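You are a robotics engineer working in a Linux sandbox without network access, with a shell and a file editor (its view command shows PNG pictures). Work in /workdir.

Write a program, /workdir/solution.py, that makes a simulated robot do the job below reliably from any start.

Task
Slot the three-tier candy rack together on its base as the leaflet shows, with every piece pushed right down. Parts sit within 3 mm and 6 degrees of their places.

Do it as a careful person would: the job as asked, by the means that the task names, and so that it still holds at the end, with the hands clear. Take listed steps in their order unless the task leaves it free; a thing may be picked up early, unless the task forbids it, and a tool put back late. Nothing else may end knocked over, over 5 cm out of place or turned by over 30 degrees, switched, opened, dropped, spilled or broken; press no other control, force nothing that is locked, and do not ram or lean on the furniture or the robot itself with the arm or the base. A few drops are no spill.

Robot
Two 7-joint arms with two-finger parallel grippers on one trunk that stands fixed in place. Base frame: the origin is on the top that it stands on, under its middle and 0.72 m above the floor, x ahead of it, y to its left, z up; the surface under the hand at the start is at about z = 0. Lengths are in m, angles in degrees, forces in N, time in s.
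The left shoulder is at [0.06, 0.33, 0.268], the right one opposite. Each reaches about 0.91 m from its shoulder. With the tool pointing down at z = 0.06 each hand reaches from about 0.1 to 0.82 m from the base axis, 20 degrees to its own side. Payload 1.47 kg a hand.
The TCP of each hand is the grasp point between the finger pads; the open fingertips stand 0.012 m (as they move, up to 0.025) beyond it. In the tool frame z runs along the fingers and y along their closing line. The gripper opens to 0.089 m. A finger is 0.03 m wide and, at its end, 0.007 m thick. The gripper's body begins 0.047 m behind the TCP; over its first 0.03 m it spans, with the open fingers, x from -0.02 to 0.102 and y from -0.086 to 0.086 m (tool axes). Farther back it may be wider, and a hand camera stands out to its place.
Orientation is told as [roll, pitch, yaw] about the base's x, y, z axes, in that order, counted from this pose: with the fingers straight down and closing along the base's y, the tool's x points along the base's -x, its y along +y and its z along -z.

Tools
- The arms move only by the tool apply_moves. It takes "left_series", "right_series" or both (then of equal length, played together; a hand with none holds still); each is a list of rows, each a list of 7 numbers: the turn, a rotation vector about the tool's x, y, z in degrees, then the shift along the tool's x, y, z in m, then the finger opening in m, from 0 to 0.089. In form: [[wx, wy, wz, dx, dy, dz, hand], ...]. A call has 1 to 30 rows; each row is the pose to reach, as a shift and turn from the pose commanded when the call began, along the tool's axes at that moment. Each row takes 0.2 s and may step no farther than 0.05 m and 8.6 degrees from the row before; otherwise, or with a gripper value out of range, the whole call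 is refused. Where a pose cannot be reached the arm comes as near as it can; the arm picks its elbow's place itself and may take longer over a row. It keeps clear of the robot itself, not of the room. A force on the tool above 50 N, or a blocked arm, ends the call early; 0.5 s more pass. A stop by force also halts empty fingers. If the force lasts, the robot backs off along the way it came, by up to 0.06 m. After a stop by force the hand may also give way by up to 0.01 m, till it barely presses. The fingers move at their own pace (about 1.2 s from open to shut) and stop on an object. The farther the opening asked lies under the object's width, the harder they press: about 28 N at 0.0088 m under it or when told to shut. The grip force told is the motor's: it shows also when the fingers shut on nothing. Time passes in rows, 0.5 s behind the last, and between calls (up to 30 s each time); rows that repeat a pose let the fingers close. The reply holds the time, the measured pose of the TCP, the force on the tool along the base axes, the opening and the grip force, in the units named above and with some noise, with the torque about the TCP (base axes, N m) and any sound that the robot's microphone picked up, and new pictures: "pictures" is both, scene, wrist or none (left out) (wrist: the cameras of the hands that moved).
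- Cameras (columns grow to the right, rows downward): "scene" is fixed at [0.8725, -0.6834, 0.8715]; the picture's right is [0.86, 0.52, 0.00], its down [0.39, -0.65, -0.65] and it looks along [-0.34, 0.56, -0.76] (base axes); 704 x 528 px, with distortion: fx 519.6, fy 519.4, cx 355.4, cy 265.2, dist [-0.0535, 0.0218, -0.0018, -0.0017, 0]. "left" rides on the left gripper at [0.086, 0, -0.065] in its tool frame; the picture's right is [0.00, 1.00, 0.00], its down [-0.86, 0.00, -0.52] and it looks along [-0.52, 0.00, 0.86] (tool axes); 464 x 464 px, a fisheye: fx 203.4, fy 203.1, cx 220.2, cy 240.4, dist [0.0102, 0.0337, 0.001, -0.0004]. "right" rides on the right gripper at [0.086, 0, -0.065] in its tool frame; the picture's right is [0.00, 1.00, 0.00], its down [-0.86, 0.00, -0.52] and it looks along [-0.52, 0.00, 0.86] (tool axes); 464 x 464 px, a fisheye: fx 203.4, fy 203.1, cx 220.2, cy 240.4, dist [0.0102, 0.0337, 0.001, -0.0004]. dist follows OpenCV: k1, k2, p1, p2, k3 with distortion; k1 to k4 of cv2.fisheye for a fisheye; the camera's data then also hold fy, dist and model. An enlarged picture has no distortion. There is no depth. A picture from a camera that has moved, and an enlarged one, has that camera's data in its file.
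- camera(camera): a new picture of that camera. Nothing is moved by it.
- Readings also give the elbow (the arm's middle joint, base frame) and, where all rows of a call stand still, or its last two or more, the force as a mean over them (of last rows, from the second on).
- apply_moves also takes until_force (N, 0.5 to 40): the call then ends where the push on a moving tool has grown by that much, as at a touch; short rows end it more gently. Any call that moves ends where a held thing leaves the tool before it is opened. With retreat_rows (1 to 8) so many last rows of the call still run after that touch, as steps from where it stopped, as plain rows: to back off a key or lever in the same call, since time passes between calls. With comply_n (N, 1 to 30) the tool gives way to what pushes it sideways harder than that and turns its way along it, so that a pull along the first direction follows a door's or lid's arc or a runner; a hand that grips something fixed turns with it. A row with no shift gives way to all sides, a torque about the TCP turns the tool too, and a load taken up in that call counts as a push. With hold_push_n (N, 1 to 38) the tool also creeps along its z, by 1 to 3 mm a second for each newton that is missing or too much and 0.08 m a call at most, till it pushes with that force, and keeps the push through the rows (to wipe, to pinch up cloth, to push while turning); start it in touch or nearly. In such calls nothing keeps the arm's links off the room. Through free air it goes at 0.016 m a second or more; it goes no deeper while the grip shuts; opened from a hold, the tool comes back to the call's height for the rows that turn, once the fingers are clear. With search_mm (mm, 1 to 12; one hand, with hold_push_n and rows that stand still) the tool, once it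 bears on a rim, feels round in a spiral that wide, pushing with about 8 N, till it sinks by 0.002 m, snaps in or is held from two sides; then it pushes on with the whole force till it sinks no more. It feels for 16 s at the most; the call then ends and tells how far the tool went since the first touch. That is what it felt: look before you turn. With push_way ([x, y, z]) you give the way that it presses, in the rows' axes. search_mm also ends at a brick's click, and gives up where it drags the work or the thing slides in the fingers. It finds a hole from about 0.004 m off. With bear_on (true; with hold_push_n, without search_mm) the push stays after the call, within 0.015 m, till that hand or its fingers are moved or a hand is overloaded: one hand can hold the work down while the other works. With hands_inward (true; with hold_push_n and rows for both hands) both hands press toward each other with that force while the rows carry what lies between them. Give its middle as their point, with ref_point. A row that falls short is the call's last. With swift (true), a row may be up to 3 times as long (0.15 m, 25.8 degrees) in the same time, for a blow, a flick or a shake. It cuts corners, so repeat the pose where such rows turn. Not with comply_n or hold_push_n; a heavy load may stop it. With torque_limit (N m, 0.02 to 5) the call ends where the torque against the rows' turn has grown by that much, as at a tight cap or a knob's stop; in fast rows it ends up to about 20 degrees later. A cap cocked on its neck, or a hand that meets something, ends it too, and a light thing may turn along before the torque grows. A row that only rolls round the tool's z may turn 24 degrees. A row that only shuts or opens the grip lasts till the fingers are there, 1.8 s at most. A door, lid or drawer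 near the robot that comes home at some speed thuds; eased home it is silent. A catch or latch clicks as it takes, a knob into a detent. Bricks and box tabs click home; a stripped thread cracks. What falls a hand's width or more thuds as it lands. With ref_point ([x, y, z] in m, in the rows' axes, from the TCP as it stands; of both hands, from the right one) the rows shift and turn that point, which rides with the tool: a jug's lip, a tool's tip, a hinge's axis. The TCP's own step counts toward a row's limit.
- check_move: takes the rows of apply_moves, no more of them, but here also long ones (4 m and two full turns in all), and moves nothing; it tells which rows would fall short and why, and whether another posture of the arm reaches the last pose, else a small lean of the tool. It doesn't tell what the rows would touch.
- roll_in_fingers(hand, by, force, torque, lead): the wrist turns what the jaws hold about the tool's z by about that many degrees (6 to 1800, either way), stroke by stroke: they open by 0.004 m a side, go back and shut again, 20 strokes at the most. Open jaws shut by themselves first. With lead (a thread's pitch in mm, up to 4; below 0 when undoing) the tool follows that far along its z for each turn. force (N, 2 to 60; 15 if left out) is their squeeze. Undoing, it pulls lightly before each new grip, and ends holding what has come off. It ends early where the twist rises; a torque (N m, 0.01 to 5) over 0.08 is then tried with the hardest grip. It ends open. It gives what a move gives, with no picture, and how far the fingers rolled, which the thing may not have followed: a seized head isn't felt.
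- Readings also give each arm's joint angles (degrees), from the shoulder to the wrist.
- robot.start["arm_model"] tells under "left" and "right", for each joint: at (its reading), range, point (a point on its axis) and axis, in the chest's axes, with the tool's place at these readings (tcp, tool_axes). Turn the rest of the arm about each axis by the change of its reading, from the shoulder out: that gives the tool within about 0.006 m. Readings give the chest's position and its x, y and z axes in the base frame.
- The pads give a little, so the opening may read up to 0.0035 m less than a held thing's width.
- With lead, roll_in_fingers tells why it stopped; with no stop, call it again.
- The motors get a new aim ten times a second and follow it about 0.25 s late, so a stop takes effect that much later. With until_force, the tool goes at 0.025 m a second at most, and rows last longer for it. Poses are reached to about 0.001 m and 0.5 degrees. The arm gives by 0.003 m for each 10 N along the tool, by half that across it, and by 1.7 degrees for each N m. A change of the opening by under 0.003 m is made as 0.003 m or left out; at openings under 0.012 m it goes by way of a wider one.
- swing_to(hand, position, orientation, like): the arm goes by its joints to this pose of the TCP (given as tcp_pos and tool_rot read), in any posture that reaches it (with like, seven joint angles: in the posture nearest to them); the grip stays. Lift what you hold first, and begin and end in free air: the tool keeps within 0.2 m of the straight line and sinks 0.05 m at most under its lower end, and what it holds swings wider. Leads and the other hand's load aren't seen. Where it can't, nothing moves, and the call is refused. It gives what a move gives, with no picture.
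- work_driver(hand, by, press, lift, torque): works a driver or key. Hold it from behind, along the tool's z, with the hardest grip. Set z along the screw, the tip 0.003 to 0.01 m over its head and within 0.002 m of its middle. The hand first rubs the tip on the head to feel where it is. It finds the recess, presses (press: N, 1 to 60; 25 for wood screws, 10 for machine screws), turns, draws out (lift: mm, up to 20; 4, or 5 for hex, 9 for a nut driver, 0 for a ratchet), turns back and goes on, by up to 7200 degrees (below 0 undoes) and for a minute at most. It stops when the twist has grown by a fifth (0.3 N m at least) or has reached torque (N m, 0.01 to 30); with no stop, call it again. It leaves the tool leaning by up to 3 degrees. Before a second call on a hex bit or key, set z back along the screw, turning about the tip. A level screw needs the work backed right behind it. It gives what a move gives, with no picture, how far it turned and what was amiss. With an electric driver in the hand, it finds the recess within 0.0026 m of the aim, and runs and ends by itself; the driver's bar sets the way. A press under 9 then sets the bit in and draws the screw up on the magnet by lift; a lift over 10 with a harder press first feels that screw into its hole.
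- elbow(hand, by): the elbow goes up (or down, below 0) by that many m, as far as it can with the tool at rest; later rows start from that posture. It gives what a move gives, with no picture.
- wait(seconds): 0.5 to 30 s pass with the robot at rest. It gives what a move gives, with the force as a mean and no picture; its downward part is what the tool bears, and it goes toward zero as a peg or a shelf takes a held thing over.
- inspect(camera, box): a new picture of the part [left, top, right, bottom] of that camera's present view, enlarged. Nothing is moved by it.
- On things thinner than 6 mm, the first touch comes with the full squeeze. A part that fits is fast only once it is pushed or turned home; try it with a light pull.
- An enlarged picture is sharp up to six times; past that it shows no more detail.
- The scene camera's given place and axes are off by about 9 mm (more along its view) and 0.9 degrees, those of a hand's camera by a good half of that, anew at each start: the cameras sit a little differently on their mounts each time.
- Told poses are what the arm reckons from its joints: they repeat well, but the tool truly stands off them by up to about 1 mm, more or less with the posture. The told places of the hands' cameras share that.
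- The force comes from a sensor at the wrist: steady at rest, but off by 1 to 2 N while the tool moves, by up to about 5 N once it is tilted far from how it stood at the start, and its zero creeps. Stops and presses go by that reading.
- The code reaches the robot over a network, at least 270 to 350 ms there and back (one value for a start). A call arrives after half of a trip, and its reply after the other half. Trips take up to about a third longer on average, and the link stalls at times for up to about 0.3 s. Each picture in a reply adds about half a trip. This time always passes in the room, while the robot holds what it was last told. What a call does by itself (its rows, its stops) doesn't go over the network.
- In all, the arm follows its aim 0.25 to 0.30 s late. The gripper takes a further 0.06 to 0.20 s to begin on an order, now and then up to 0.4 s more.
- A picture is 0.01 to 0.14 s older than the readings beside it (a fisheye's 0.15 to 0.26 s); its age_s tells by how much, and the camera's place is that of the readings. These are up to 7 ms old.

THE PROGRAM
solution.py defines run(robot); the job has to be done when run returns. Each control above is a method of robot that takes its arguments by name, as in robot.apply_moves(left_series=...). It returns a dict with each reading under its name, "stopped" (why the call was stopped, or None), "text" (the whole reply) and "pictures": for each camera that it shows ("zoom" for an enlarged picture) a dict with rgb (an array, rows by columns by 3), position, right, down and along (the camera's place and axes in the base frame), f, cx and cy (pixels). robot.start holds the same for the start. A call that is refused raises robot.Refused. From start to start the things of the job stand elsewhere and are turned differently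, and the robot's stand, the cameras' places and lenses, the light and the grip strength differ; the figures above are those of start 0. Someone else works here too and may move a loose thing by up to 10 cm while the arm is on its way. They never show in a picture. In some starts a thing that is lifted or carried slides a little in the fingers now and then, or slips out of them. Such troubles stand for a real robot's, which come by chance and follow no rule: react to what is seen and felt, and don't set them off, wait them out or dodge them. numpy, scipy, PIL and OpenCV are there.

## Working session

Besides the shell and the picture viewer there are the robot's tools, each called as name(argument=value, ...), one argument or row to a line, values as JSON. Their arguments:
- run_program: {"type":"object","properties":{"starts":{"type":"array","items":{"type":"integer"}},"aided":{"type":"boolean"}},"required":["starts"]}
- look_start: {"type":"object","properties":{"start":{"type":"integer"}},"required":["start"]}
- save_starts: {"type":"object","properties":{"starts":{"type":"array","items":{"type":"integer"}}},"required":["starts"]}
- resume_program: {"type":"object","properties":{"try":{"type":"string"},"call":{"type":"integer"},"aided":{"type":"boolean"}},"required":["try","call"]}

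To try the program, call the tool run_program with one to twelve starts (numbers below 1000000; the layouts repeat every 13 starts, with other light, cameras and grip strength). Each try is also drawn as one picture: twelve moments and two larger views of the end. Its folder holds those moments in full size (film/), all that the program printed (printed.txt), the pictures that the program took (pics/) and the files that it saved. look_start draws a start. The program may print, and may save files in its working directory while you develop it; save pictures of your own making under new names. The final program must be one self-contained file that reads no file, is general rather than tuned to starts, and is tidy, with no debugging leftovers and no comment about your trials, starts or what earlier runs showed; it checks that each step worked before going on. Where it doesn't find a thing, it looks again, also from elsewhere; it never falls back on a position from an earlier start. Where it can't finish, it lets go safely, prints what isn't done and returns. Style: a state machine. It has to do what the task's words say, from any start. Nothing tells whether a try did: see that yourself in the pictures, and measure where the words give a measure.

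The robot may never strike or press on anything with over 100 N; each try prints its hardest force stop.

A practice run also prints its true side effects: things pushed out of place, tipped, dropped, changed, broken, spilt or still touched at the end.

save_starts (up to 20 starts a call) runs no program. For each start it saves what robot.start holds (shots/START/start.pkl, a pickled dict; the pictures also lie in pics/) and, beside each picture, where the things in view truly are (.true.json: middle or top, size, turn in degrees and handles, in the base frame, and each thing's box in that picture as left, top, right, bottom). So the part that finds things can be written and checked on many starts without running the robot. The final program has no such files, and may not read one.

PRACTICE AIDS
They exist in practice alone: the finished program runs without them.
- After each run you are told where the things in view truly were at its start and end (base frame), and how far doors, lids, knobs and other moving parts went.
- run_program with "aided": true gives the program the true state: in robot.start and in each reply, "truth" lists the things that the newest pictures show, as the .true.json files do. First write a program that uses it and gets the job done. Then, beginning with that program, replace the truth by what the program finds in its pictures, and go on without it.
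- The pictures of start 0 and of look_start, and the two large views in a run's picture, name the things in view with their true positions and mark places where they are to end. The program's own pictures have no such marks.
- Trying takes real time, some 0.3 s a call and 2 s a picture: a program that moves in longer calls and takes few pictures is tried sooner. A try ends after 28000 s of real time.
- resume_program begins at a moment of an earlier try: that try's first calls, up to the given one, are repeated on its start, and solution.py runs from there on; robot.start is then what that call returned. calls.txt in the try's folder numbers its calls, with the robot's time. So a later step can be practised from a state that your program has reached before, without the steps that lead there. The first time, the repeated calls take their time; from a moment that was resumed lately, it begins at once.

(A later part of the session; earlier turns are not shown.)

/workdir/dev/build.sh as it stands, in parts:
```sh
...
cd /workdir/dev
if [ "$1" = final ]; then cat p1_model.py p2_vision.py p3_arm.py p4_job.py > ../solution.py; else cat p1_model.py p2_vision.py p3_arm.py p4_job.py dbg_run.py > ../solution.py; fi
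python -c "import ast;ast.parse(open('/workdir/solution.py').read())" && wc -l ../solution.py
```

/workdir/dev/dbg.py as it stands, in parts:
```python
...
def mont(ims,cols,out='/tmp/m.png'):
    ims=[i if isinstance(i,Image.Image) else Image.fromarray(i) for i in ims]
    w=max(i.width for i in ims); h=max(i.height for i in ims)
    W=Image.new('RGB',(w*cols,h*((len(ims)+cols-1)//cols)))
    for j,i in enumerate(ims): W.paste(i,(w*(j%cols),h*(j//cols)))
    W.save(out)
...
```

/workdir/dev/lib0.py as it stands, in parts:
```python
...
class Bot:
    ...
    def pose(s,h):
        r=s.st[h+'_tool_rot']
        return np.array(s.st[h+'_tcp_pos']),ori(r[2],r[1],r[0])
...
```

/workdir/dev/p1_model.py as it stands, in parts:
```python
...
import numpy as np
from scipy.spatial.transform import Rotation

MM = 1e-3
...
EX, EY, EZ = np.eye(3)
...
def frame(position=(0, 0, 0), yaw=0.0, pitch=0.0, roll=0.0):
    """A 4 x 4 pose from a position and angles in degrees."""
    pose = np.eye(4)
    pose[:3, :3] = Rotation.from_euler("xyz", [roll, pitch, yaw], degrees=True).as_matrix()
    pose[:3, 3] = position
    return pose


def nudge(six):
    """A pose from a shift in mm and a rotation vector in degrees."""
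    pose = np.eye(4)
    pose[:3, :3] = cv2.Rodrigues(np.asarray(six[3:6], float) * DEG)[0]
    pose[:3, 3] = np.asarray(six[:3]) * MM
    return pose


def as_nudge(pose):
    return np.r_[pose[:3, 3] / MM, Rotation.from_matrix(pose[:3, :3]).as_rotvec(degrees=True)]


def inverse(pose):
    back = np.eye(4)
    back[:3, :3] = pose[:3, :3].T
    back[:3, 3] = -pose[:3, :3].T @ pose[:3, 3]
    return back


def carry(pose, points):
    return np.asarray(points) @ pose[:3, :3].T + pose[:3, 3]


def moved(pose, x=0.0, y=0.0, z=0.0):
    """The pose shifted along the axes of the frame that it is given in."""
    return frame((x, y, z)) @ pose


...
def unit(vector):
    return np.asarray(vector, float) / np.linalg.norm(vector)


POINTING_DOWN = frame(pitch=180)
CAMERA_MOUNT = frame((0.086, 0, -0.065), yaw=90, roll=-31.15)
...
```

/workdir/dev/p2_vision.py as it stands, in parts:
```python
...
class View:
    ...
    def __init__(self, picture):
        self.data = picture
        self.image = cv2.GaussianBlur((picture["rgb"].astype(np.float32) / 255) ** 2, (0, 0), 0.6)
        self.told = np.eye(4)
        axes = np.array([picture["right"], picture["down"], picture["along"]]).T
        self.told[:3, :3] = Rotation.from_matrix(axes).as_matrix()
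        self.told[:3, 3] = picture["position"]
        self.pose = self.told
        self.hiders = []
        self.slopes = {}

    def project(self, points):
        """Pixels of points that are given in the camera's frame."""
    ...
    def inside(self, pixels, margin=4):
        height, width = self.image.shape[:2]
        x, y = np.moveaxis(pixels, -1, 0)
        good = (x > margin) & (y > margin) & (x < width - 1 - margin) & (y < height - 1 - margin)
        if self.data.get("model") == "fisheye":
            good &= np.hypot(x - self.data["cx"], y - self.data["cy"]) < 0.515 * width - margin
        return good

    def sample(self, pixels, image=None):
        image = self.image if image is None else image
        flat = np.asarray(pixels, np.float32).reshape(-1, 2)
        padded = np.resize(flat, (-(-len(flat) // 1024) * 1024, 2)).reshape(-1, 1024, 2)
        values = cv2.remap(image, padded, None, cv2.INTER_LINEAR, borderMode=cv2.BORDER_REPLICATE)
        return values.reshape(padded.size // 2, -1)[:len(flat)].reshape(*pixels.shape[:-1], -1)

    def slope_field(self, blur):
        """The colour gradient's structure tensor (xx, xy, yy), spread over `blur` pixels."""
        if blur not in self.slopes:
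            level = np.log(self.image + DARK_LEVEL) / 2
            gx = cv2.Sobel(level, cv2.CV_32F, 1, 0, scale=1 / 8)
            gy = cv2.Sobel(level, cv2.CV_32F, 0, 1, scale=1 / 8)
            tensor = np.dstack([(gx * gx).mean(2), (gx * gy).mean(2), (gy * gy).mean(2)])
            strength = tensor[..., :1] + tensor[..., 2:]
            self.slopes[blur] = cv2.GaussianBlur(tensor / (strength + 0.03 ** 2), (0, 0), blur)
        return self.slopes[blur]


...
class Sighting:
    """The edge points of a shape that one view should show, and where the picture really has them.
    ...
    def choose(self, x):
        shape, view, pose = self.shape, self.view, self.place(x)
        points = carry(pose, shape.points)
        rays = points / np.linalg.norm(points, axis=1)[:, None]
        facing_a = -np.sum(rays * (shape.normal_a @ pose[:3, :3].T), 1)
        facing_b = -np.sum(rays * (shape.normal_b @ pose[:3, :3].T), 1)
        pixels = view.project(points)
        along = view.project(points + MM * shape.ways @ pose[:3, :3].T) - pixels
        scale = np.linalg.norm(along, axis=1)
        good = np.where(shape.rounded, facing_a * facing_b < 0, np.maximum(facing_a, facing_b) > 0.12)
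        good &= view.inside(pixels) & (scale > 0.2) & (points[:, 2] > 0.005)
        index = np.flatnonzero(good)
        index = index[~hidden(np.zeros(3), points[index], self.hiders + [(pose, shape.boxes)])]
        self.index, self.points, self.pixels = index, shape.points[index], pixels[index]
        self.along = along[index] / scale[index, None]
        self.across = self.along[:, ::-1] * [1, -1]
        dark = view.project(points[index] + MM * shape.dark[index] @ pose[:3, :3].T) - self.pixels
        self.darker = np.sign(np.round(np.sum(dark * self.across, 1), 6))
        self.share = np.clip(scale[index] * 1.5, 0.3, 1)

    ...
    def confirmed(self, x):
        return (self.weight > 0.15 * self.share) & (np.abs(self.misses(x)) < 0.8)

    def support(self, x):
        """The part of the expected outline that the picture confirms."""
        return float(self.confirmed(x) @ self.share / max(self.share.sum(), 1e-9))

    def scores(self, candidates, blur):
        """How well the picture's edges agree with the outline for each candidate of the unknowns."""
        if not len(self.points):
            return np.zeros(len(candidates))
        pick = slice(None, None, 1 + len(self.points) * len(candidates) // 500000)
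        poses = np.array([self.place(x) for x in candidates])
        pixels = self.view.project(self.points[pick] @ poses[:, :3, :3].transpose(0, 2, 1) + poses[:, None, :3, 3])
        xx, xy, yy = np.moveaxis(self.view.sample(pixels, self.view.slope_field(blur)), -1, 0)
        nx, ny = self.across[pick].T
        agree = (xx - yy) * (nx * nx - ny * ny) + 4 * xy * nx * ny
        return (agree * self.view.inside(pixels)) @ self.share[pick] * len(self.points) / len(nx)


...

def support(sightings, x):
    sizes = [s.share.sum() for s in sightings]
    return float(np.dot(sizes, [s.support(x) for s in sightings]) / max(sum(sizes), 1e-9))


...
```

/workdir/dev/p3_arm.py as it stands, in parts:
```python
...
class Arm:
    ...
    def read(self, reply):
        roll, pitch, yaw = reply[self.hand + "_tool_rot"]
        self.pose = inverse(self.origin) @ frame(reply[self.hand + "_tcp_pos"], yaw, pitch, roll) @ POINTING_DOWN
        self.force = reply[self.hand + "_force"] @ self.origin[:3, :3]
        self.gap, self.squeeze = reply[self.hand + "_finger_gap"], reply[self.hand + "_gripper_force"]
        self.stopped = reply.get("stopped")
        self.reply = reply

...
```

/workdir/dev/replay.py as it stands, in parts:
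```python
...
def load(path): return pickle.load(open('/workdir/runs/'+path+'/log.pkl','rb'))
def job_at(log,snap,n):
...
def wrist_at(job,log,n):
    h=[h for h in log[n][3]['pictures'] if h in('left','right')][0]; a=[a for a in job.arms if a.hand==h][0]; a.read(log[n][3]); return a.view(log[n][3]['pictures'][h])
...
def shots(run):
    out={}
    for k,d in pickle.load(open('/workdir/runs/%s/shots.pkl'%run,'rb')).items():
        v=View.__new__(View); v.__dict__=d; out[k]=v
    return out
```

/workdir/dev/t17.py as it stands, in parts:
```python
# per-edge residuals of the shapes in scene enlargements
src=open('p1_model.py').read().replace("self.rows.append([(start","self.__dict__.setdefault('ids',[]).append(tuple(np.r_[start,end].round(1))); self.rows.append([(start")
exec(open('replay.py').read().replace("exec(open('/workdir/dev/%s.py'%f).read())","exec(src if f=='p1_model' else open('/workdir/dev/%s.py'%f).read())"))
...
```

View /tmp/m.png

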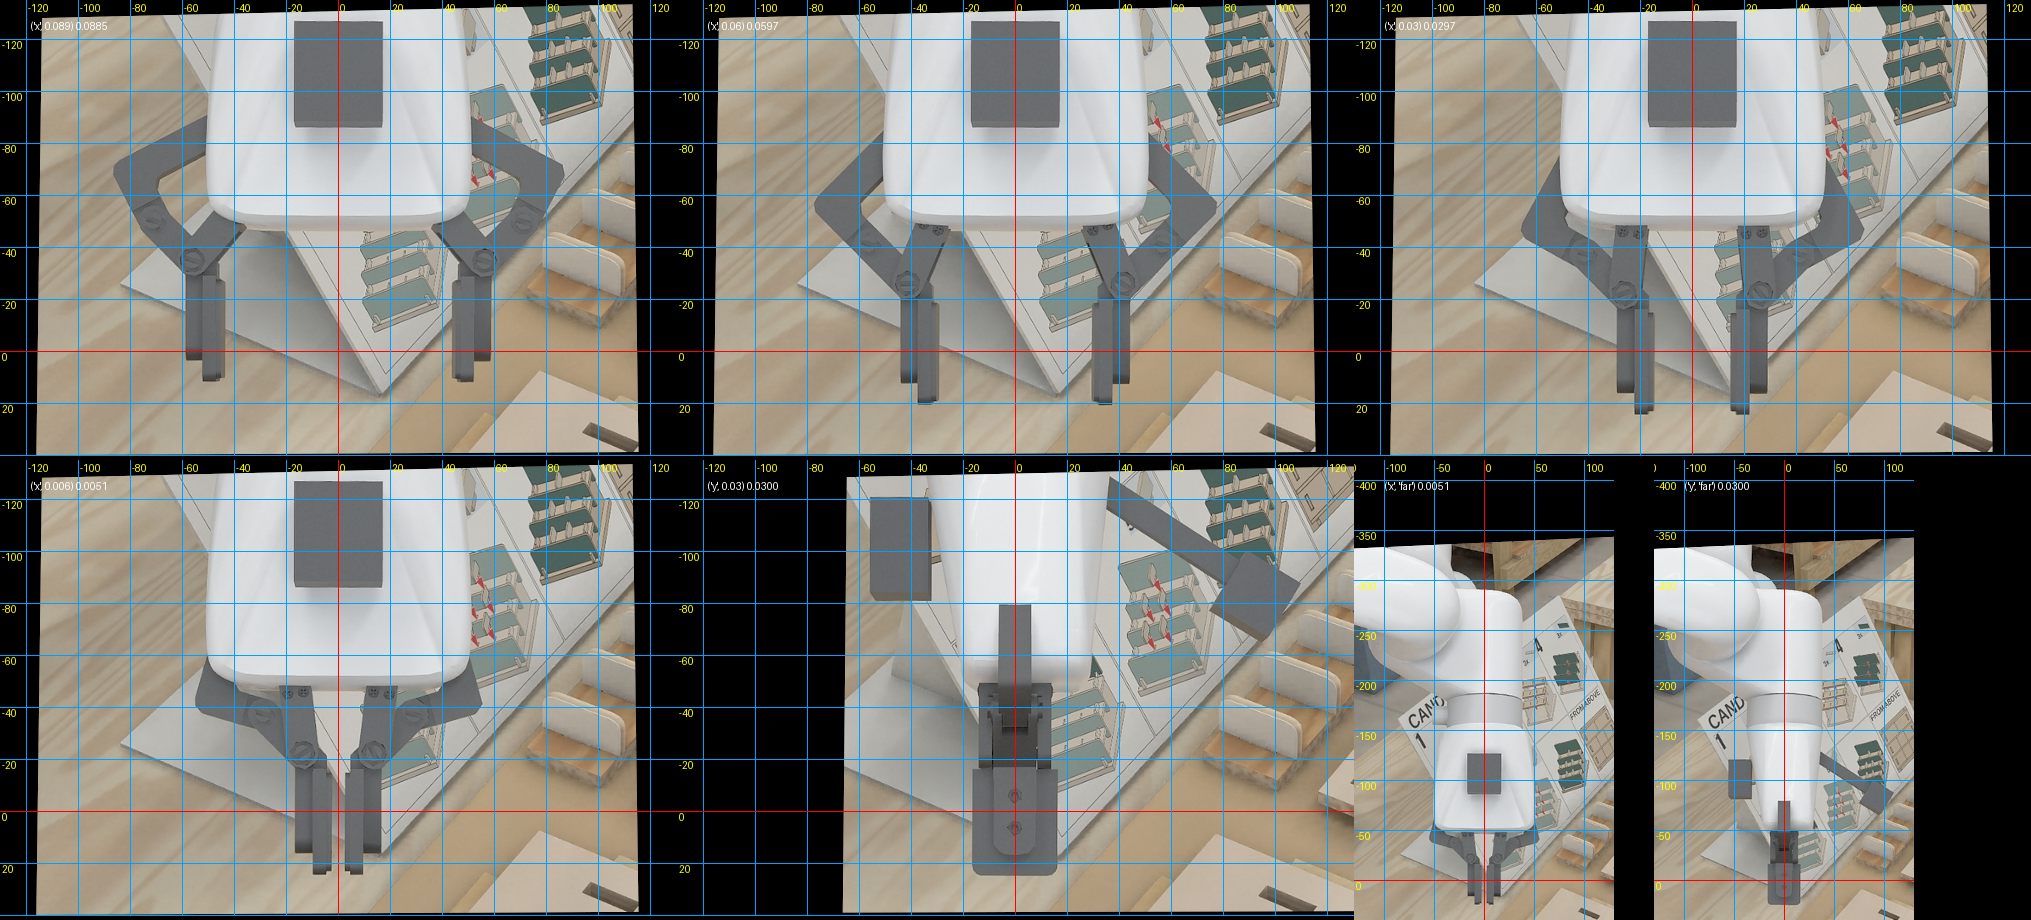

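```bash
cd /workdir/dev; cat >> dbg.py <<'E'
def ortho(v,z,xr,yr,s=2.0,st=20):
    X,Y=np.meshgrid(np.arange(*xr,1/s),np.arange(*yr,1/s)); P=np.dstack([X,Y,0*X+z])*MM
    im=Image.fromarray(cv2.remap(v.data['rgb'],v.project(carry(inverse(v.pose),P)).astype(np.float32),None,cv2.INTER_CUBIC)); d=ImageDraw.Draw(im)
    for t in range(-1000,1000,st):
        x=(t-xr[0])*s; y=(t-yr[0])*s
        d.text((x+2,2),str(t),fill='blue'); d.text((2,y),str(t),fill='blue')
        for t2 in range(-1000,1000,st): y2=(t2-yr[0])*s; d.rectangle([x-1,y2-1,x,y2],fill='blue')
    return im
E
cat > /tmp/v.py <<'E'
exec(open('/workdir/dev/replay.py').read())
log,states,ms=load('013_start0'); ims=[]
def fv(pi):
    st=[s for s in states if s['name']=='find' and s['piece']==pi][0]; job=job_at(log,st,st['n1']-1); return wrist_at(job,log,st['n1']-1)
ims.append(ortho(fv(8),17,(-180,180),(-450,-170),1.8))
ims.append(ortho(fv(13),-5,(-180,180),(160,450),1.8))
st=[s for s in states if s['name']=='calibrate'][1]; job=job_at(log,st,st['n1']-1)
ims.append(ortho(wrist_at(job,log,st['n1']-2),-3,(-180,180),(-150,150),1.8))
mont(ims,3)
E
python /tmp/v.py && echo ok
```

```text
ok
```

View /tmp/m.png

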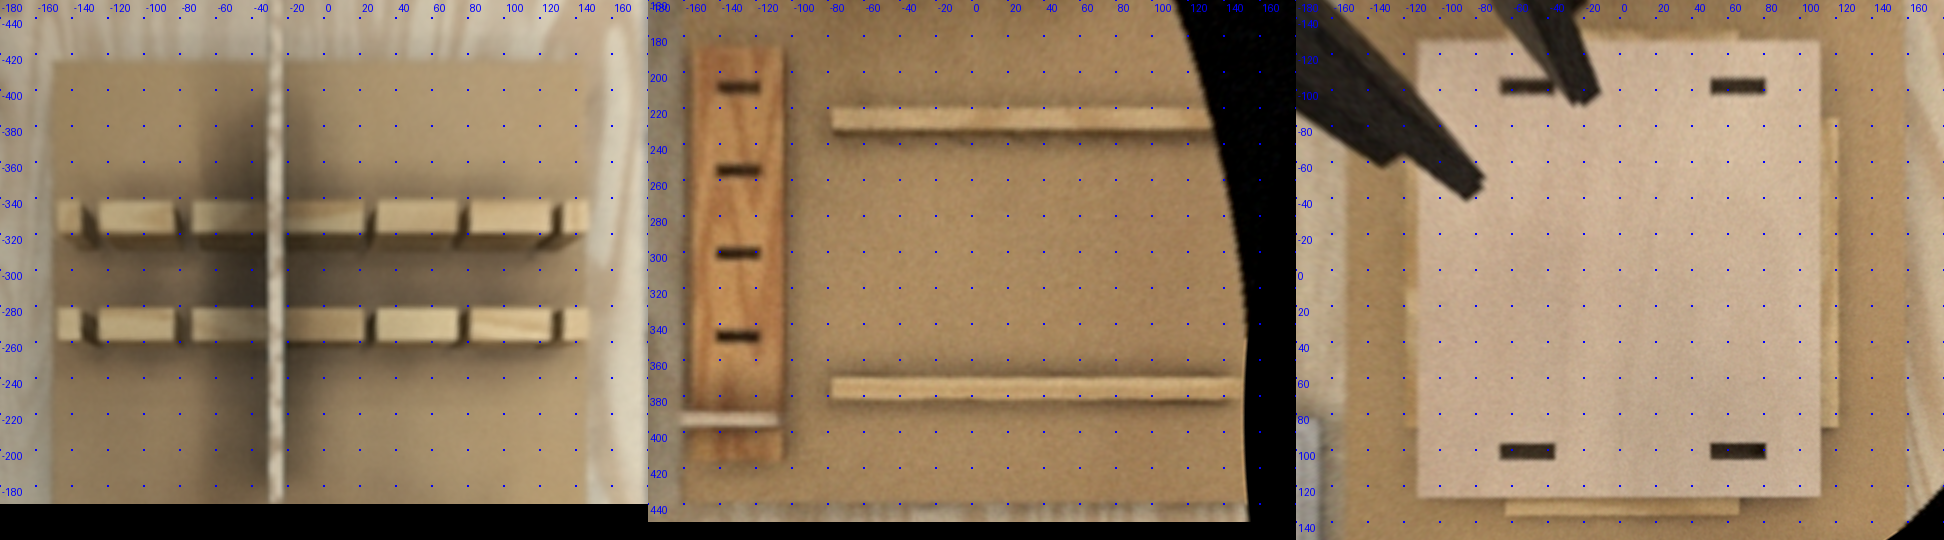

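```bash
cd /workdir/dev; cat > /tmp/v.py <<'E'
exec(open('/workdir/dev/replay.py').read())
ims=[shots(r)[k].data['rgb'] for r,k in (('014_start0','scene'),('014_start8','scene'),('014_start9','scene'),('014_start9','close'),('014_start8','close'),('014_start1','lip'))]
mont(ims,3)
for r in ('014_start0','014_start9','014_start1'):
    log=load(r)[0]; print([ [t for t in l[3].get('truth',[]) if 'leaflet' in t['name']] for l in log if any('leaflet' in t['name'] for t in l[3].get('truth',[]))][-1])
E
python /tmp/v.py && echo ok
```

```text
[{'name': 'candy rack leaflet', 'centre': [0.249, 0.238, 0.133], 'size': [0.42, 0.193, 0.265], 'yaw': 90.0, 'tilt': 0, 'foot_top_z': [0.0, 0.265]}]
[{'name': 'candy rack leaflet', 'centre': [0.761, 0.46, 0.247], 'size': [0.42, 0.193, 0.265], 'yaw': -143.0, 'tilt': 34, 'foot_top_z': [0.014, 0.481]}]
[{'name': 'candy rack leaflet', 'centre': [0.534, 0.482, 0.133], 'size': [0.42, 0.193, 0.265], 'yaw': 48.0, 'tilt': 0, 'foot_top_z': [0.0, 0.265]}]
ok
```

View /tmp/m.png

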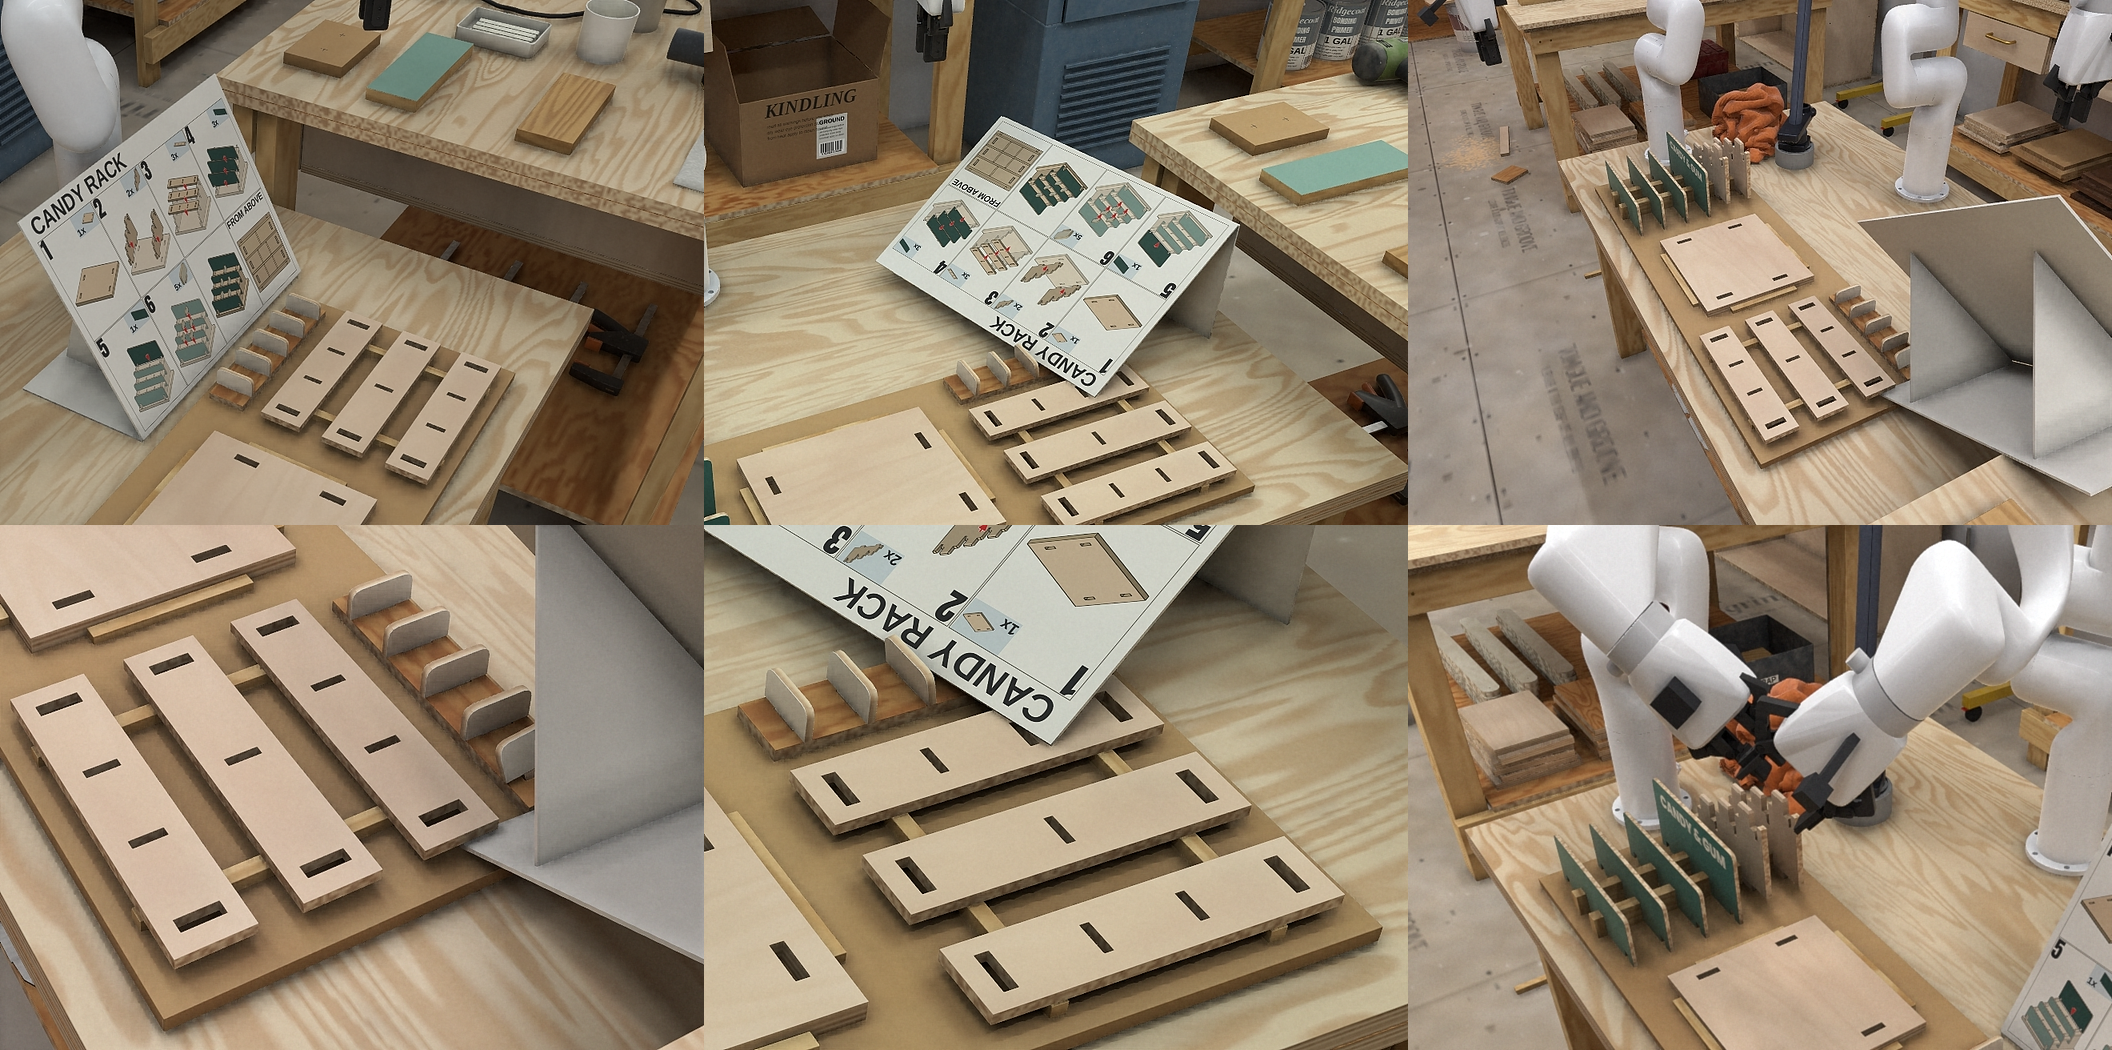

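```bash
cd /workdir/dev; cat > /tmp/v.py <<'E'
exec(open('/workdir/dev/replay.py').read())
from scipy.optimize import least_squares
def ray(v,p): d=v.data; return v.pose[:3,:3]@np.array([(p[0]-d['cx'])/d['f'],(p[1]-d['cy'])/d['f'],1])
v=shots('014_start0')['scene']
for p,y in (((16,221),83),((217,74),503),((141,439),83),((301,273),503),((22,391),83)):
    r=ray(v,p); o=v.pose[:3,3]; print(p,(o+r*(y*MM-o[1])/r[1])/MM)
# model: x along, y depth (face foot at y=0, back +y), z up
L,D,H,Y=210,193,265,136
v=shots('014_start9')['scene']
obs=[((1857-1408,221),(L,Y,H)),((2066-1408,196),(-L,Y,H)),((1883-1408,400),(L,D,0)),((2088-1408,494),(-L,D,0))]
best=None
for sgn in (1,-1):
  for yaw in range(0,360,45):
    T0=frame((-0.1,0.5,0.05),yaw)
    f=lambda x:np.concatenate([v.project(carry(inverse(v.pose)@T0@nudge(x),np.array(q)*[sgn,1,1]*MM))-p for p,q in obs])
    r=least_squares(f,np.zeros(6))
    if best is None or r.cost<best[0]: best=(r.cost,T0@nudge(r.x),sgn)
print(best); T=best[1]
print('centre',carry(T,np.array([0,96.5,132.5])*MM)/MM, 'true',carry(inverse(frame((0.4812,0.0066,0.029),-45)),(0.761,0.46,0.247))/MM)
for q in ((L,Y,H),(-L,Y,H),(L,D,0),(-L,D,0),(L,0,0),(-L,0,0)): print(q,carry(T,np.array(q)*MM)/MM)
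o=carry(inverse(T),v.pose[:3,3])
for p,n in (((1912-1408,253),(0,H,-Y)),((2036-1408,253),(0,H,-Y)),((1909-1408,407),EZ),((2034-1408,459),EZ)):
    r=T[:3,:3].T@ray(v,p); print((o-r*(o@n)/(r@n))/MM)
E
python /tmp/v.py
```

```text
(16, 221) [-341.69   83.    237.45]
(217, 74) [-337.34  503.    236.4 ]
(141, 439) [-192.14   83.    -22.72]
(301, 273) [-189.73  503.    -26.87]
(22, 391) [-383.29   83.    -31.89]
(np.float64(34.25480630133965), array([[-0.1 ,  0.99,  0.03, -0.23],
       [-0.82, -0.07, -0.57,  0.59],
       [-0.57, -0.08,  0.82,  0.11],
       [ 0.  ,  0.  ,  0.  ,  1.  ]]), 1)
centre [-125.25  512.71  211.71] true [-122.75  518.45  218.  ]
(210, 136, 265) [-103.32  262.62  197.77]
(-210, 136, 265) [-60.59 605.78 436.14]
(210, 193, 0) [-54.69 410.65 -24.03]
(-210, 193, 0) [-11.96 753.8  214.34]
(210, 0, 0) [-246.6  423.4   -8. ]
(-210, 0, 0) [-203.87  766.56  230.37]
[139.51 105.58 205.72]
[-114.04  103.59  201.84]
[128.06 185.69   0.  ]
[-121.43  179.88    0.  ]
```

```bash
cd /workdir/dev
python - <<'E'
s=open('p1_model.py').read()
head=s[:s.index("POINTING_DOWN = ")]
new=head+'''def pointing(position, z_axis, x_hint):
    """The pose with this z axis whose x axis comes nearest to the hint."""
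    pose, y_axis = frame(position), unit(np.cross(z_axis, x_hint))
    pose[:3, :3] = np.transpose([np.cross(y_axis, unit(z_axis)), y_axis, unit(z_axis)])
    return pose


def between(a, b, part):
    """The pose that lies this part of the way from a to b, with the origin on the straight line."""
    return a @ nudge(part * as_nudge(inverse(a) @ b))


def advanced(pose, distance):
    """The pose shifted along its own z axis."""
    return moved(pose, *pose[:3, 2] * distance)


def spot(x, y, z, yaw=0.0):
    """A level pose from millimetres."""
    return frame(np.array([x, y, z]) * MM, yaw)


POINTING_DOWN = frame(pitch=180)
HALF_TURN = frame(yaw=180)
CAMERA_MOUNT = frame((0.086, 0, -0.065), yaw=90, roll=-31.15)


def tool(position, yaw, pitch=0.0):
    """The pose of a tool that points down, in the angles that the robot tells."""
    return frame(position, yaw, pitch) @ POINTING_DOWN


# ---------------------------------------------------------------- solids: lists of (pose, boxes)

def boxes_of(*extents):
    """Boxes as lowest and highest corners, from their ranges in x, y and z in mm."""
    return np.sort(np.array(extents, float), axis=2).transpose(0, 2, 1) * MM


def corners_of(solids):
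    picks = np.array(list(itertools.product((0, 1), repeat=3)))
    return np.vstack([carry(pose, boxes[:, picks, [0, 1, 2]].reshape(-1, 3)) for pose, boxes in solids])


def clearance(solids, others):
    """A lower bound of the distance between two lists of solids; negative where they overlap."""
    def unpack(group):
        return (np.vstack([carry(pose, boxes.mean(1)) for pose, boxes in group]),
                np.vstack([(boxes[:, 1] - boxes[:, 0])[:, :, None] / 2 * pose[:3, :3].T for pose, boxes in group]))

    if not others:
        return np.inf
    (middle_a, a), (middle_b, b) = unpack(solids), unpack(others)
    a, b = np.broadcast_arrays(a[:, None], b[None])
    halves = np.concatenate([a, b], 2)
    axes = np.concatenate([halves, np.cross(a[:, :, :, None], b[:, :, None]).reshape(*a.shape[:2], 9, 3) + 1e-12], 2)
    axes /= np.linalg.norm(axes, axis=3, keepdims=True)
    apart = np.abs(np.einsum("abki,abi->abk", axes, middle_b[None] - middle_a[:, None]))
    return float((apart - np.abs(axes @ halves.swapaxes(2, 3)).sum(3)).max(2).min())


def fingertip(gap):
    """How far the fingertips stand beyond the TCP at this opening."""
    return 0.0245 - 0.013 * ((gap - 0.017) / 0.072) ** 2


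def hand_solids(pose, gap):
    """The fingers, the gripper's body, its camera and the wrist."""
    half, tip = gap / 2 / MM, fingertip(gap) / MM
    extents = [((-23, 29), (-51, 51), (-85, -47)), ((-33, 36), (-51, 51), (-160, -85)), ((-56, -33), (-17, 17), (-122, -81)),
               ((74, 110), (-14, 14), (-101, -66)), ((36, 80), (-6, 6), (-128, -92)), ((-40, 40), (-40, 40), (-295, -160))]
    for x, inner, outer, back, front in ((16, half, half + 7.7, tip - 41, tip), (8.5, half, half + 14, tip - 41, tip - 8),
                                         (14, half, half + 18, -50, tip - 41), (6.5, half, half + 33, -60, tip - 49),
                                         (6.5, half, 54 + 0.76 * half, -90, tip - 61)):
        extents += [((-x, x), (sign * inner, sign * outer), (back, front)) for sign in (1, -1)]
    return [(pose, boxes_of(*extents))]


# ---------------------------------------------------------------- shapes (mm)

class Shape:
    """Points along the visible edges of a thing, and boxes that fill it."""

    def __init__(self, name):
        self.name = name
        self.rows, self.lines, self.extents, self.slanted = [], [], [], []

    def edge(self, start, end, normal_a, normal_b, dark_side=(0, 0, 0), spacing=3.0):
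        """A straight edge between two faces with these normals."""
        start, end = np.array(start, float), np.array(end, float)
        length = np.linalg.norm(end - start)
        margin = min(1.5, 0.3 * length)
        count = int(round((length - 2 * margin) / spacing)) + 1
        way = (end - start) / length
        self.lines.append((length * MM, start * MM, end * MM))
        for s in np.linspace(margin, length - margin, count) if count > 1 else [length / 2]:
            self.rows.append([(start + s * way) * MM, way, unit(normal_a), unit(normal_b), dark_side])

    def box(self, x, y, z):
        self.extents.append((x, y, z))

    def rim(self, middle, length, width, slot=False):
        """The edges of a level rectangle: the top of a block, or the mouth of a dark slot."""
        for out, along, a, b in ((EX, EY, length, width), (-EX, EY, length, width),
                                 (EY, EX, width, length), (-EY, EX, width, length)):
            self.edge(middle + (out * a - along * b) / 2, middle + (out * a + along * b) / 2, EZ,
                      -out if slot else out, -out * slot, 1.5 if slot else 4.0)

    def block(self, x, y, z):
        self.rim(np.array([np.mean(x), np.mean(y), max(z)]), np.ptp(x), np.ptp(y))
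        self.box(x, y, z)

    def plate(self, outline, thickness, spacing=3.0):
        """An upright board from its outline in x and z, counter-clockwise; None skips a stretch."""
        corners = [None if c is None else np.array([c[0], 0.0, c[1]]) for c in outline]
        half = EY * thickness / 2
        for before, a, b in zip(corners[-1:] + corners, corners, corners[1:] + corners[:1]):
            if a is None or b is None:
                continue
            out = np.cross(EY, unit(b - a))
            if before is not None and np.cross(EY, a - before) @ (b - a) < 0:
                self.edge(a - half, a + half, np.cross(EY, a - before), out, spacing=0.8)
            for sign in (1, -1):
                self.edge(a + sign * half, b + sign * half, sign * EY, out, spacing=spacing)

    def tab(self, x, width, thickness, root, tip, chamfer=(2.0, 3.8)):
        """A tongue with a chamfered end."""
        up = EZ * np.sign(tip - root)
        neck = tip - chamfer[1] * up[2]
        for out, along, a, b in ((EX, EY, width, thickness), (-EX, EY, width, thickness),
                                 (EY, EX, thickness, width), (-EY, EX, thickness, width)):
            slope = out * chamfer[1] + up * chamfer[0]
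            low = np.array([x, 0, neck]) + out * a / 2
            high = np.array([x, 0, tip]) + out * (a / 2 - chamfer[0])
            self.edge(low - along * b / 2, low + along * b / 2, out, slope, spacing=2.0)
            self.edge(high - along * (b / 2 - chamfer[0]), high + along * (b / 2 - chamfer[0]), up, slope, spacing=2.0)
        for sx, sy in itertools.product((1, -1), repeat=2):
            corner = np.array([x + sx * width / 2, sy * thickness / 2, 0])
            self.edge(corner + EZ * root, corner + EZ * neck, sx * EX, sy * EY, spacing=2.0)
        self.box((x - width / 2, x + width / 2), (-thickness / 2, thickness / 2), (root, neck))

    def done(self):
        self.points, self.ways, self.normal_a, self.normal_b, self.dark = np.array(self.rows, float).transpose(1, 0, 2)
        self.rounded = np.sum(self.normal_a * self.normal_b, 1) > 0.95
        self.lines = sorted(self.lines, key=lambda line: -line[0])
        self.lines = [line for line in self.lines[:12] if line[0] > 0.15 * self.lines[0][0]]
        self.middle = (self.points.min(0) + self.points.max(0)) / 2
        self.parts = [(np.eye(4), boxes_of(*self.extents))] + self.slanted
        return self

    def at(self, pose):
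        """The solids of this shape at a pose."""
        return [(pose @ part, boxes) for part, boxes in self.parts]


TABLE_Z = -29.0
BOARD_Z = -15.0
SIDE_Y = 100.0
FEET_X = (-50.0, 65.0)
FOOT_DEPTH = 14.0
TIER_X = (62.0, 0.0, -62.0)
TIER_Z = (50.0, 75.0, 100.0)
TAB_HEIGHT = 24.0
SHELF_THICKNESS = 9.0
NOTCH_X = (93.0, 31.0, -31.0, -93.0)
NOTCH_Z = (12.4, 37.4, 62.4, 87.4)
NOTCH_DEPTH = 12.0
LIP_HEIGHT = 75.0
HEADER_HEIGHT = 112.0
LANE_Y = 33.3
DIVIDER_TAB = 8.0


def jig_shape():
    """The board with its comb, rails, divider holder and fences, on the table."""
    shape = Shape("jig")
    shape.block((-165, 165), (-440, 440), (TABLE_Z, BOARD_Z))
    shape.block((-156, -104), (185, 415), (BOARD_Z, -5))
    for sign in (1, -1):
        shape.block((-147, 147), (-300 + 21 * sign, -300 + 39 * sign), (BOARD_Z, 17))
        shape.block((-78, 150), (300 + 69 * sign, 300 + 81 * sign), (BOARD_Z, -5))
        shape.block((111 * sign, 119 * sign), (-85, 85), (BOARD_Z, -4))
        shape.block((-65, 65), (126 * sign, 134 * sign), (BOARD_Z, -4))
    shape.box((-900, 900), (-900, 900), (TABLE_Z - 500, TABLE_Z))
    return shape.done()


def base_shape():
    shape = Shape("base")
    shape.block((-110, 110), (-125, 125), (BOARD_Z, 0))
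    for x, y in itertools.product(FEET_X, (-SIDE_Y, SIDE_Y)):
        shape.rim(np.array([x, y, 0]), 30.6, 9.6, slot=True)
    return shape.done()


def shelf_shape(name, lanes):
    shape = Shape(name)
    shape.block((-120, 120), (-27.5, 27.5), (-SHELF_THICKNESS, 0))
    for sign in (1, -1):
        shape.rim(EX * sign * (SIDE_Y + 0.2), 10, 30.6, slot=True)
    for x in lanes:
        shape.rim(EX * x, 6.6, 24.6, slot=True)
    return shape.done()


def side_shape():
    shape = Shape("side")
    outline = [(108, 0), (108, 24.6), (98.3, 24.6), (96.3, 21.1), (96.3, NOTCH_Z[0]), (89.7, NOTCH_Z[0])]
    for x, z, notch in zip(TIER_X, TIER_Z, NOTCH_Z[1:]):
        outline += [(x + 27.7, z - 3.5), (x + 25.7, z), (x + 15, z), None, (x - 15, z), (x - 25.7, z),
                    (x - 27.7, z - 3.5), (x - 27.7, notch), (x - 34.3, notch)]
        shape.box((x - 27.7, x + 27.7), (-4.5, 4.5), (0, z - 1))
        shape.box((x - 34.3, x - 27.7), (-4.5, 4.5), (0, notch))
        shape.tab(x, 30, 9, z, z + TAB_HEIGHT)
    outline += [(-96.3, 108.5), (-98.3, 112), (-108, 112), (-108, 0)]
    for x in FEET_X:
        outline += [(x - 15, 0), None, (x + 15, 0)]
        shape.tab(x, 30, 9, 0, -FOOT_DEPTH - 0.3)
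    shape.plate(outline, 9)
    shape.box((96.3, 108), (-4.5, 4.5), (0, 23))
    shape.box((89.7, 96.3), (-4.5, 4.5), (0, NOTCH_Z[0]))
    shape.box((-108, -96.3), (-4.5, 4.5), (0, 111))
    return shape.done()


def rounded_top(half_length, height, radius):
    arc = [(half_length - radius + radius * np.cos(a), height - radius + radius * np.sin(a))
           for a in np.linspace(0, np.pi / 2, 7)]
    return arc + [(-x, z) for x, z in arc[::-1]]


def panel_shape(name, height):
    shape = Shape(name)
    outline = [(120, 0)] + rounded_top(120, height - 0.1, 8.8) + [(-120, 0)]
    for x in (-SIDE_Y, SIDE_Y):
        outline += [(x - 7, 0), (x - 5, 2.3), (x - 5, NOTCH_DEPTH), (x + 5, NOTCH_DEPTH), (x + 5, 2.3), (x + 7, 0)]
    shape.plate(outline, 5.7)
    shape.box((-120, 120), (-2.9, 2.9), (NOTCH_DEPTH, height - 7))
    shape.box((-113, 113), (-2.9, 2.9), (NOTCH_DEPTH, height))
    shape.box((-94, 94), (-2.9, 2.9), (0, NOTCH_DEPTH))
    return shape.done()


def divider_shape():
    shape = Shape("divider")
    shape.plate([(26, 0.3)] + rounded_top(26, 26, 8) + [(-26, 0.3), (-12, 0.3), None, (12, 0.3)], 5.7, spacing=1.5)
    shape.tab(0, 24, 5.7, 0, -DIVIDER_TAB, (1.5, 2.3))
    shape.box((-26, 26), (-2.9, 2.9), (0.3, 20))
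    shape.box((-20, 20), (-2.9, 2.9), (0.3, 26))
    return shape.done()


def leaflet_shape():
    """The leaflet's card stand: a foot, the printed face sloping up from its front edge, and two gussets."""
    shape = Shape("leaflet")
    face = frame(roll=60.3)
    top, heel, shoulder, ankle = 305 * face[:3, 1], 193 * EY, 234 * face[:3, 1], 184 * EY
    shape.edge(-210 * EX, 210 * EX, face[:3, 2], -EZ, spacing=8)
    for end, normal in ((top, face[:3, 2]), (heel, EZ)):
        shape.edge(end - 210 * EX, end + 210 * EX, normal, -normal, spacing=8)
        for side in (210 * EX, -210 * EX):
            shape.edge(side, side + end, normal, -normal, spacing=8)
    for x in (-126, 126):
        shape.edge(x * EX + shoulder, x * EX + ankle, EX, -EX, spacing=8)
        for part in np.arange(0.1, 1, 0.1):
            back = ankle + part * (shoulder - ankle)
            shape.box((x - 1, x + 1), (part * shoulder[1], back[1]), (0, back[2]))
    shape.box((-209, 209), (3, 192), (-1, 1))
    shape.slanted.append((face, boxes_of(((-209, 209), (3, 304), (-1, 1)))))
    return shape.done()


JIG = jig_shape()
BASE = base_shape()
SIDE = side_shape()
SHELF = shelf_shape("two-slot shelf", (-LANE_Y, LANE_Y))
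TOP_SHELF = shelf_shape("one-slot shelf", (0,))
LIP = panel_shape("lip", LIP_HEIGHT)
HEADER = panel_shape("header", HEADER_HEIGHT)
DIVIDER = divider_shape()
LEAFLET = leaflet_shape()
'''
open('p1_model.py','w').write(new)

s=open('p2_vision.py').read()
s=s.replace("self.hiders + [(pose, shape.boxes)]","self.hiders + shape.at(pose)")
s=s.replace("""        self.hiders = []
        self.slopes = {}
""","""        self.hiders, self.slopes = [], {}
        self.novel = np.ones((*self.image.shape[:2], 1), np.float32)
""")
s=s.replace("cv2.GaussianBlur(tensor / (strength + 0.03 ** 2), (0, 0), blur)\n        return self.slopes[blur]\n",
'''cv2.GaussianBlur(self.novel * tensor / (strength + 0.03 ** 2), (0, 0), blur)
        return self.slopes[blur]

    def agreement(self, pixels, ways, blur):
        """How well the picture has edges at these pixels that run these ways, from -1 to 1."""
        xx, xy, yy = np.moveaxis(self.sample(pixels, self.slope_field(blur)), -1, 0)
        wx, wy = np.moveaxis(ways, -1, 0)
        return ((xx - yy) * (wy * wy - wx * wx) - 4 * xy * wx * wy) / (wx * wx + wy * wy + 1e-12) * self.inside(pixels)

    def pixels_of(self, points):
        """Pixels of points that are given in the jig's frame."""
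        return self.project(carry(inverse(self.pose), points))

    def ignore(self, things):
        """Blank out the edges of known things, a list of (shape, pose), for the search after unknown ones."""
        known = np.zeros(self.image.shape[:2], np.uint8)
        solids = [solid for shape, pose in things for solid in shape.at(pose)]
        for shape, pose in things:
            sighting = Sighting(self, shape, lambda x: inverse(self.pose) @ pose, solids)
            sighting.choose(None)
            for pixel, along in zip(sighting.pixels, sighting.along):
                cv2.line(known, *np.round([pixel - 2 * along, pixel + 2 * along]).astype(int).tolist(), 1, 4)
        self.novel, self.slopes = 1 - known[..., None].astype(np.float32), {}
''')
s=s.replace('''        xx, xy, yy = np.moveaxis(self.view.sample(pixels, self.view.slope_field(blur)), -1, 0)
        nx, ny = self.across[pick].T
        agree = (xx - yy) * (nx * nx - ny * ny) + 4 * xy * nx * ny
        return (agree * self.view.inside(pixels)) @ self.share[pick] * len(self.points) / len(nx)
''','''        return self.view.agreement(pixels, self.along[pick], blur) @ self.share[pick] * pick.step
''')
s=s.replace('''def support(sightings, x):
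    sizes = [s.share.sum() for s in sightings]
    return float(np.dot(sizes, [s.support(x) for s in sightings]) / max(sum(sizes), 1e-9))
''','''def support(sightings, x):
    """The part of the expected outline that the pictures confirm."""
    return float(sum(s.confirmed(x) @ s.share for s in sightings) / max(sum(s.share.sum() for s in sightings), 1e-9))
''')
s=s.replace('''    def support(self, x):
        """The part of the expected outline that the picture confirms."""
        return float(self.confirmed(x) @ self.share / max(self.share.sum(), 1e-9))

''','')
s+='''

def edges_in_space(views, centre, depth, longest):
    """Straight edges that several undistorted views agree on, as pairs of points, the clearest first."""
    steps, stations = 140, np.linspace(0.08, 0.92, 7)
    first, last = np.indices((steps, steps)).reshape(2, -1)
    found = []
    for view in views:
        distance = np.linalg.norm(centre - view.pose[:3, 3])
        ranges = 1 / np.linspace(1 / (0.85 * distance - depth), 1 / (distance + depth), steps)
        detected = cv2.createLineSegmentDetector().detect(cv2.cvtColor(view.data["rgb"], cv2.COLOR_RGB2GRAY))[0]
        ends = np.zeros((0, 2, 2)) if detected is None else detected.reshape(-1, 2, 2)
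        pixels = ends[:, :1] + np.r_[0, stations, 1][:, None] * (ends[:, 1:] - ends[:, :1])
        spans = ends[:, 1] - ends[:, 0]
        merit = view.agreement(pixels, spans[:, None], 1.5).mean(1) * np.linalg.norm(spans, axis=1)
        for line in pixels[np.argsort(-merit)[:70]]:
            rays = np.c_[(line - [view.data["cx"], view.data["cy"]]) / view.data["f"], np.ones(len(line))]
            points = carry(view.pose, rays[:, None] * ranges[:, None])
            a, b = points[0, first], points[-1, last]
            lengths = np.linalg.norm(b - a, axis=1)
            keep = (lengths < longest) & (np.minimum(a[:, 2], b[:, 2]) > (TABLE_Z - 4) * MM)
            keep = np.flatnonzero(keep & (np.abs(ranges[first] - ranges[last]) < 0.85 * lengths))
            if not len(keep):
                continue
            picks = np.round(first[keep, None] + stations * (last - first)[keep, None]).astype(int)
            votes = []
            for other in views:
                if other is not view:
                    seen = other.pixels_of(points)
                    field = other.sample(seen, other.slope_field(1.5)) * other.inside(seen)[..., None]
                    xx, xy, yy = field[np.arange(1, len(line) - 1), picks].mean(1).T
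                    wx, wy = (seen[-1, last[keep]] - seen[0, first[keep]]).T
                    votes.append(((xx - yy) * (wy * wy - wx * wx) - 4 * xy * wx * wy) / (wx * wx + wy * wy + 1e-12))
            votes = np.sort(votes, axis=0)[:-1].mean(0)
            best = keep[votes.argmax()]
            heights = np.array([a[best, 2], b[best, 2]]) / MM
            if min(np.abs(heights - level).max() for level in (TABLE_Z, BOARD_Z)) > 2.5:
                found.append((votes.max() * np.sqrt(lengths[best]), a[best], b[best]))
    return [edge[1:] for edge in sorted(found, key=lambda edge: -edge[0])]


def outline_scores(views, shape, poses, blur):
    """How much of the shape's outline the views show for each of many poses."""
    pick = np.flatnonzero(~shape.rounded)
    pick = pick[::1 + len(pick) // 60]
    total = 0
    for view in views:
        placed = (inverse(view.pose) @ poses).astype(np.float32)
        turn, origin = placed[:, :3, :3].transpose(0, 2, 1), placed[:, None, :3, 3]
        points = shape.points[pick].astype(np.float32) @ turn + origin
        sight = (origin @ placed[:, :3, :3])[:, 0]
        facing = [sight @ normals[pick].T + np.sum(shape.points[pick] * normals[pick], 1) < 0
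                  for normals in (shape.normal_a, shape.normal_b)]
        pixels = view.project(points)
        ways = view.project(points + (MM * shape.ways[pick]).astype(np.float32) @ turn) - pixels
        total = total + np.sum(view.agreement(pixels, ways, blur) * (facing[0] | facing[1]), 1)
    return total


def likely_poses(views, shape, centre, depth, count=14):
    """Poses of a shape anyhow in space: each clear edge is tried as each of its long edges, rolled all round."""
    rolls = np.array([frame(yaw=angle) for angle in range(0, 360, 5)])
    hint = np.array([0.31, 0.57, 0.76])
    ranked = []
    for a, b in edges_in_space(views, centre, depth, shape.lines[0][0] + 0.015)[:45]:
        poses = np.vstack([pointing(seen, b - a, hint) @ rolls @ inverse(pointing(own, q - p, hint))
                           for length, *ends in shape.lines if length + 0.015 > np.linalg.norm(b - a)
                           for p, q in (ends, ends[::-1]) for seen, own in ((a, p), (b, q))])
        poses = poses[(poses[:, 2, :3] @ shape.points[::20].T).min(1) + poses[:, 2, 3] > (TABLE_Z - 8) * MM]
        if len(poses):
            scores = outline_scores(views, shape, poses, 3.0)
            ranked += [(scores[i], poses[i]) for i in np.argsort(-scores)[:6]]
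    best = []
    for _, pose in sorted(ranked, key=lambda entry: -entry[0]):
        if len(best) < count and all(misfit(shape, pose, other) > 2 * MM for other in best):
            best.append(pose)
    return best


def misfit(shape, a, b):
    """The mean distance between the shape's outlines at two poses, whichever way round it lies."""
    return cKDTree(carry(a, shape.points)).query(carry(b, shape.points[::4]))[0].mean()
'''
open('p2_vision.py','w').write(s)
s=open('p1_model.py').read().replace("from scipy.spatial.transform","from scipy.spatial import cKDTree\nfrom scipy.spatial.transform"); open('p1_model.py','w').write(s)
E
python -c "
exec(open('p1_model.py').read())
for s in (SIDE,SHELF,LIP,DIVIDER,LEAFLET,JIG): print(s.name,len(s.points),[round(l[0]*1000) for l in s.lines])
import time;t=time.time()
for i in range(20): c=clearance(hand_solids(tool((0,0,0.05),20,10),0.03),JIG.at(np.eye(4))+BASE.at(np.eye(4))+SIDE.at(spot(0,100,0))*6)
print(c,(time.time()-t)/20)"
```

```text
side 1084 [112, 112, 85, 85, 43, 43, 34, 34, 34, 34, 34, 34]
two-slot shelf 320 [240, 240, 55, 55]
lip 540 [222, 222, 186, 186, 66, 66, 66, 66]
divider 292 [36, 36, 24, 24, 21, 21, 18, 18, 18, 18, 14, 14]
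leaflet 341 [420, 420, 420, 305, 305, 214, 214, 193, 193]
jig 1624 [880, 880, 330, 330, 294, 294, 294, 294, 230, 230, 228, 228]
0.023511204685645732 0.0038818717002868652
```

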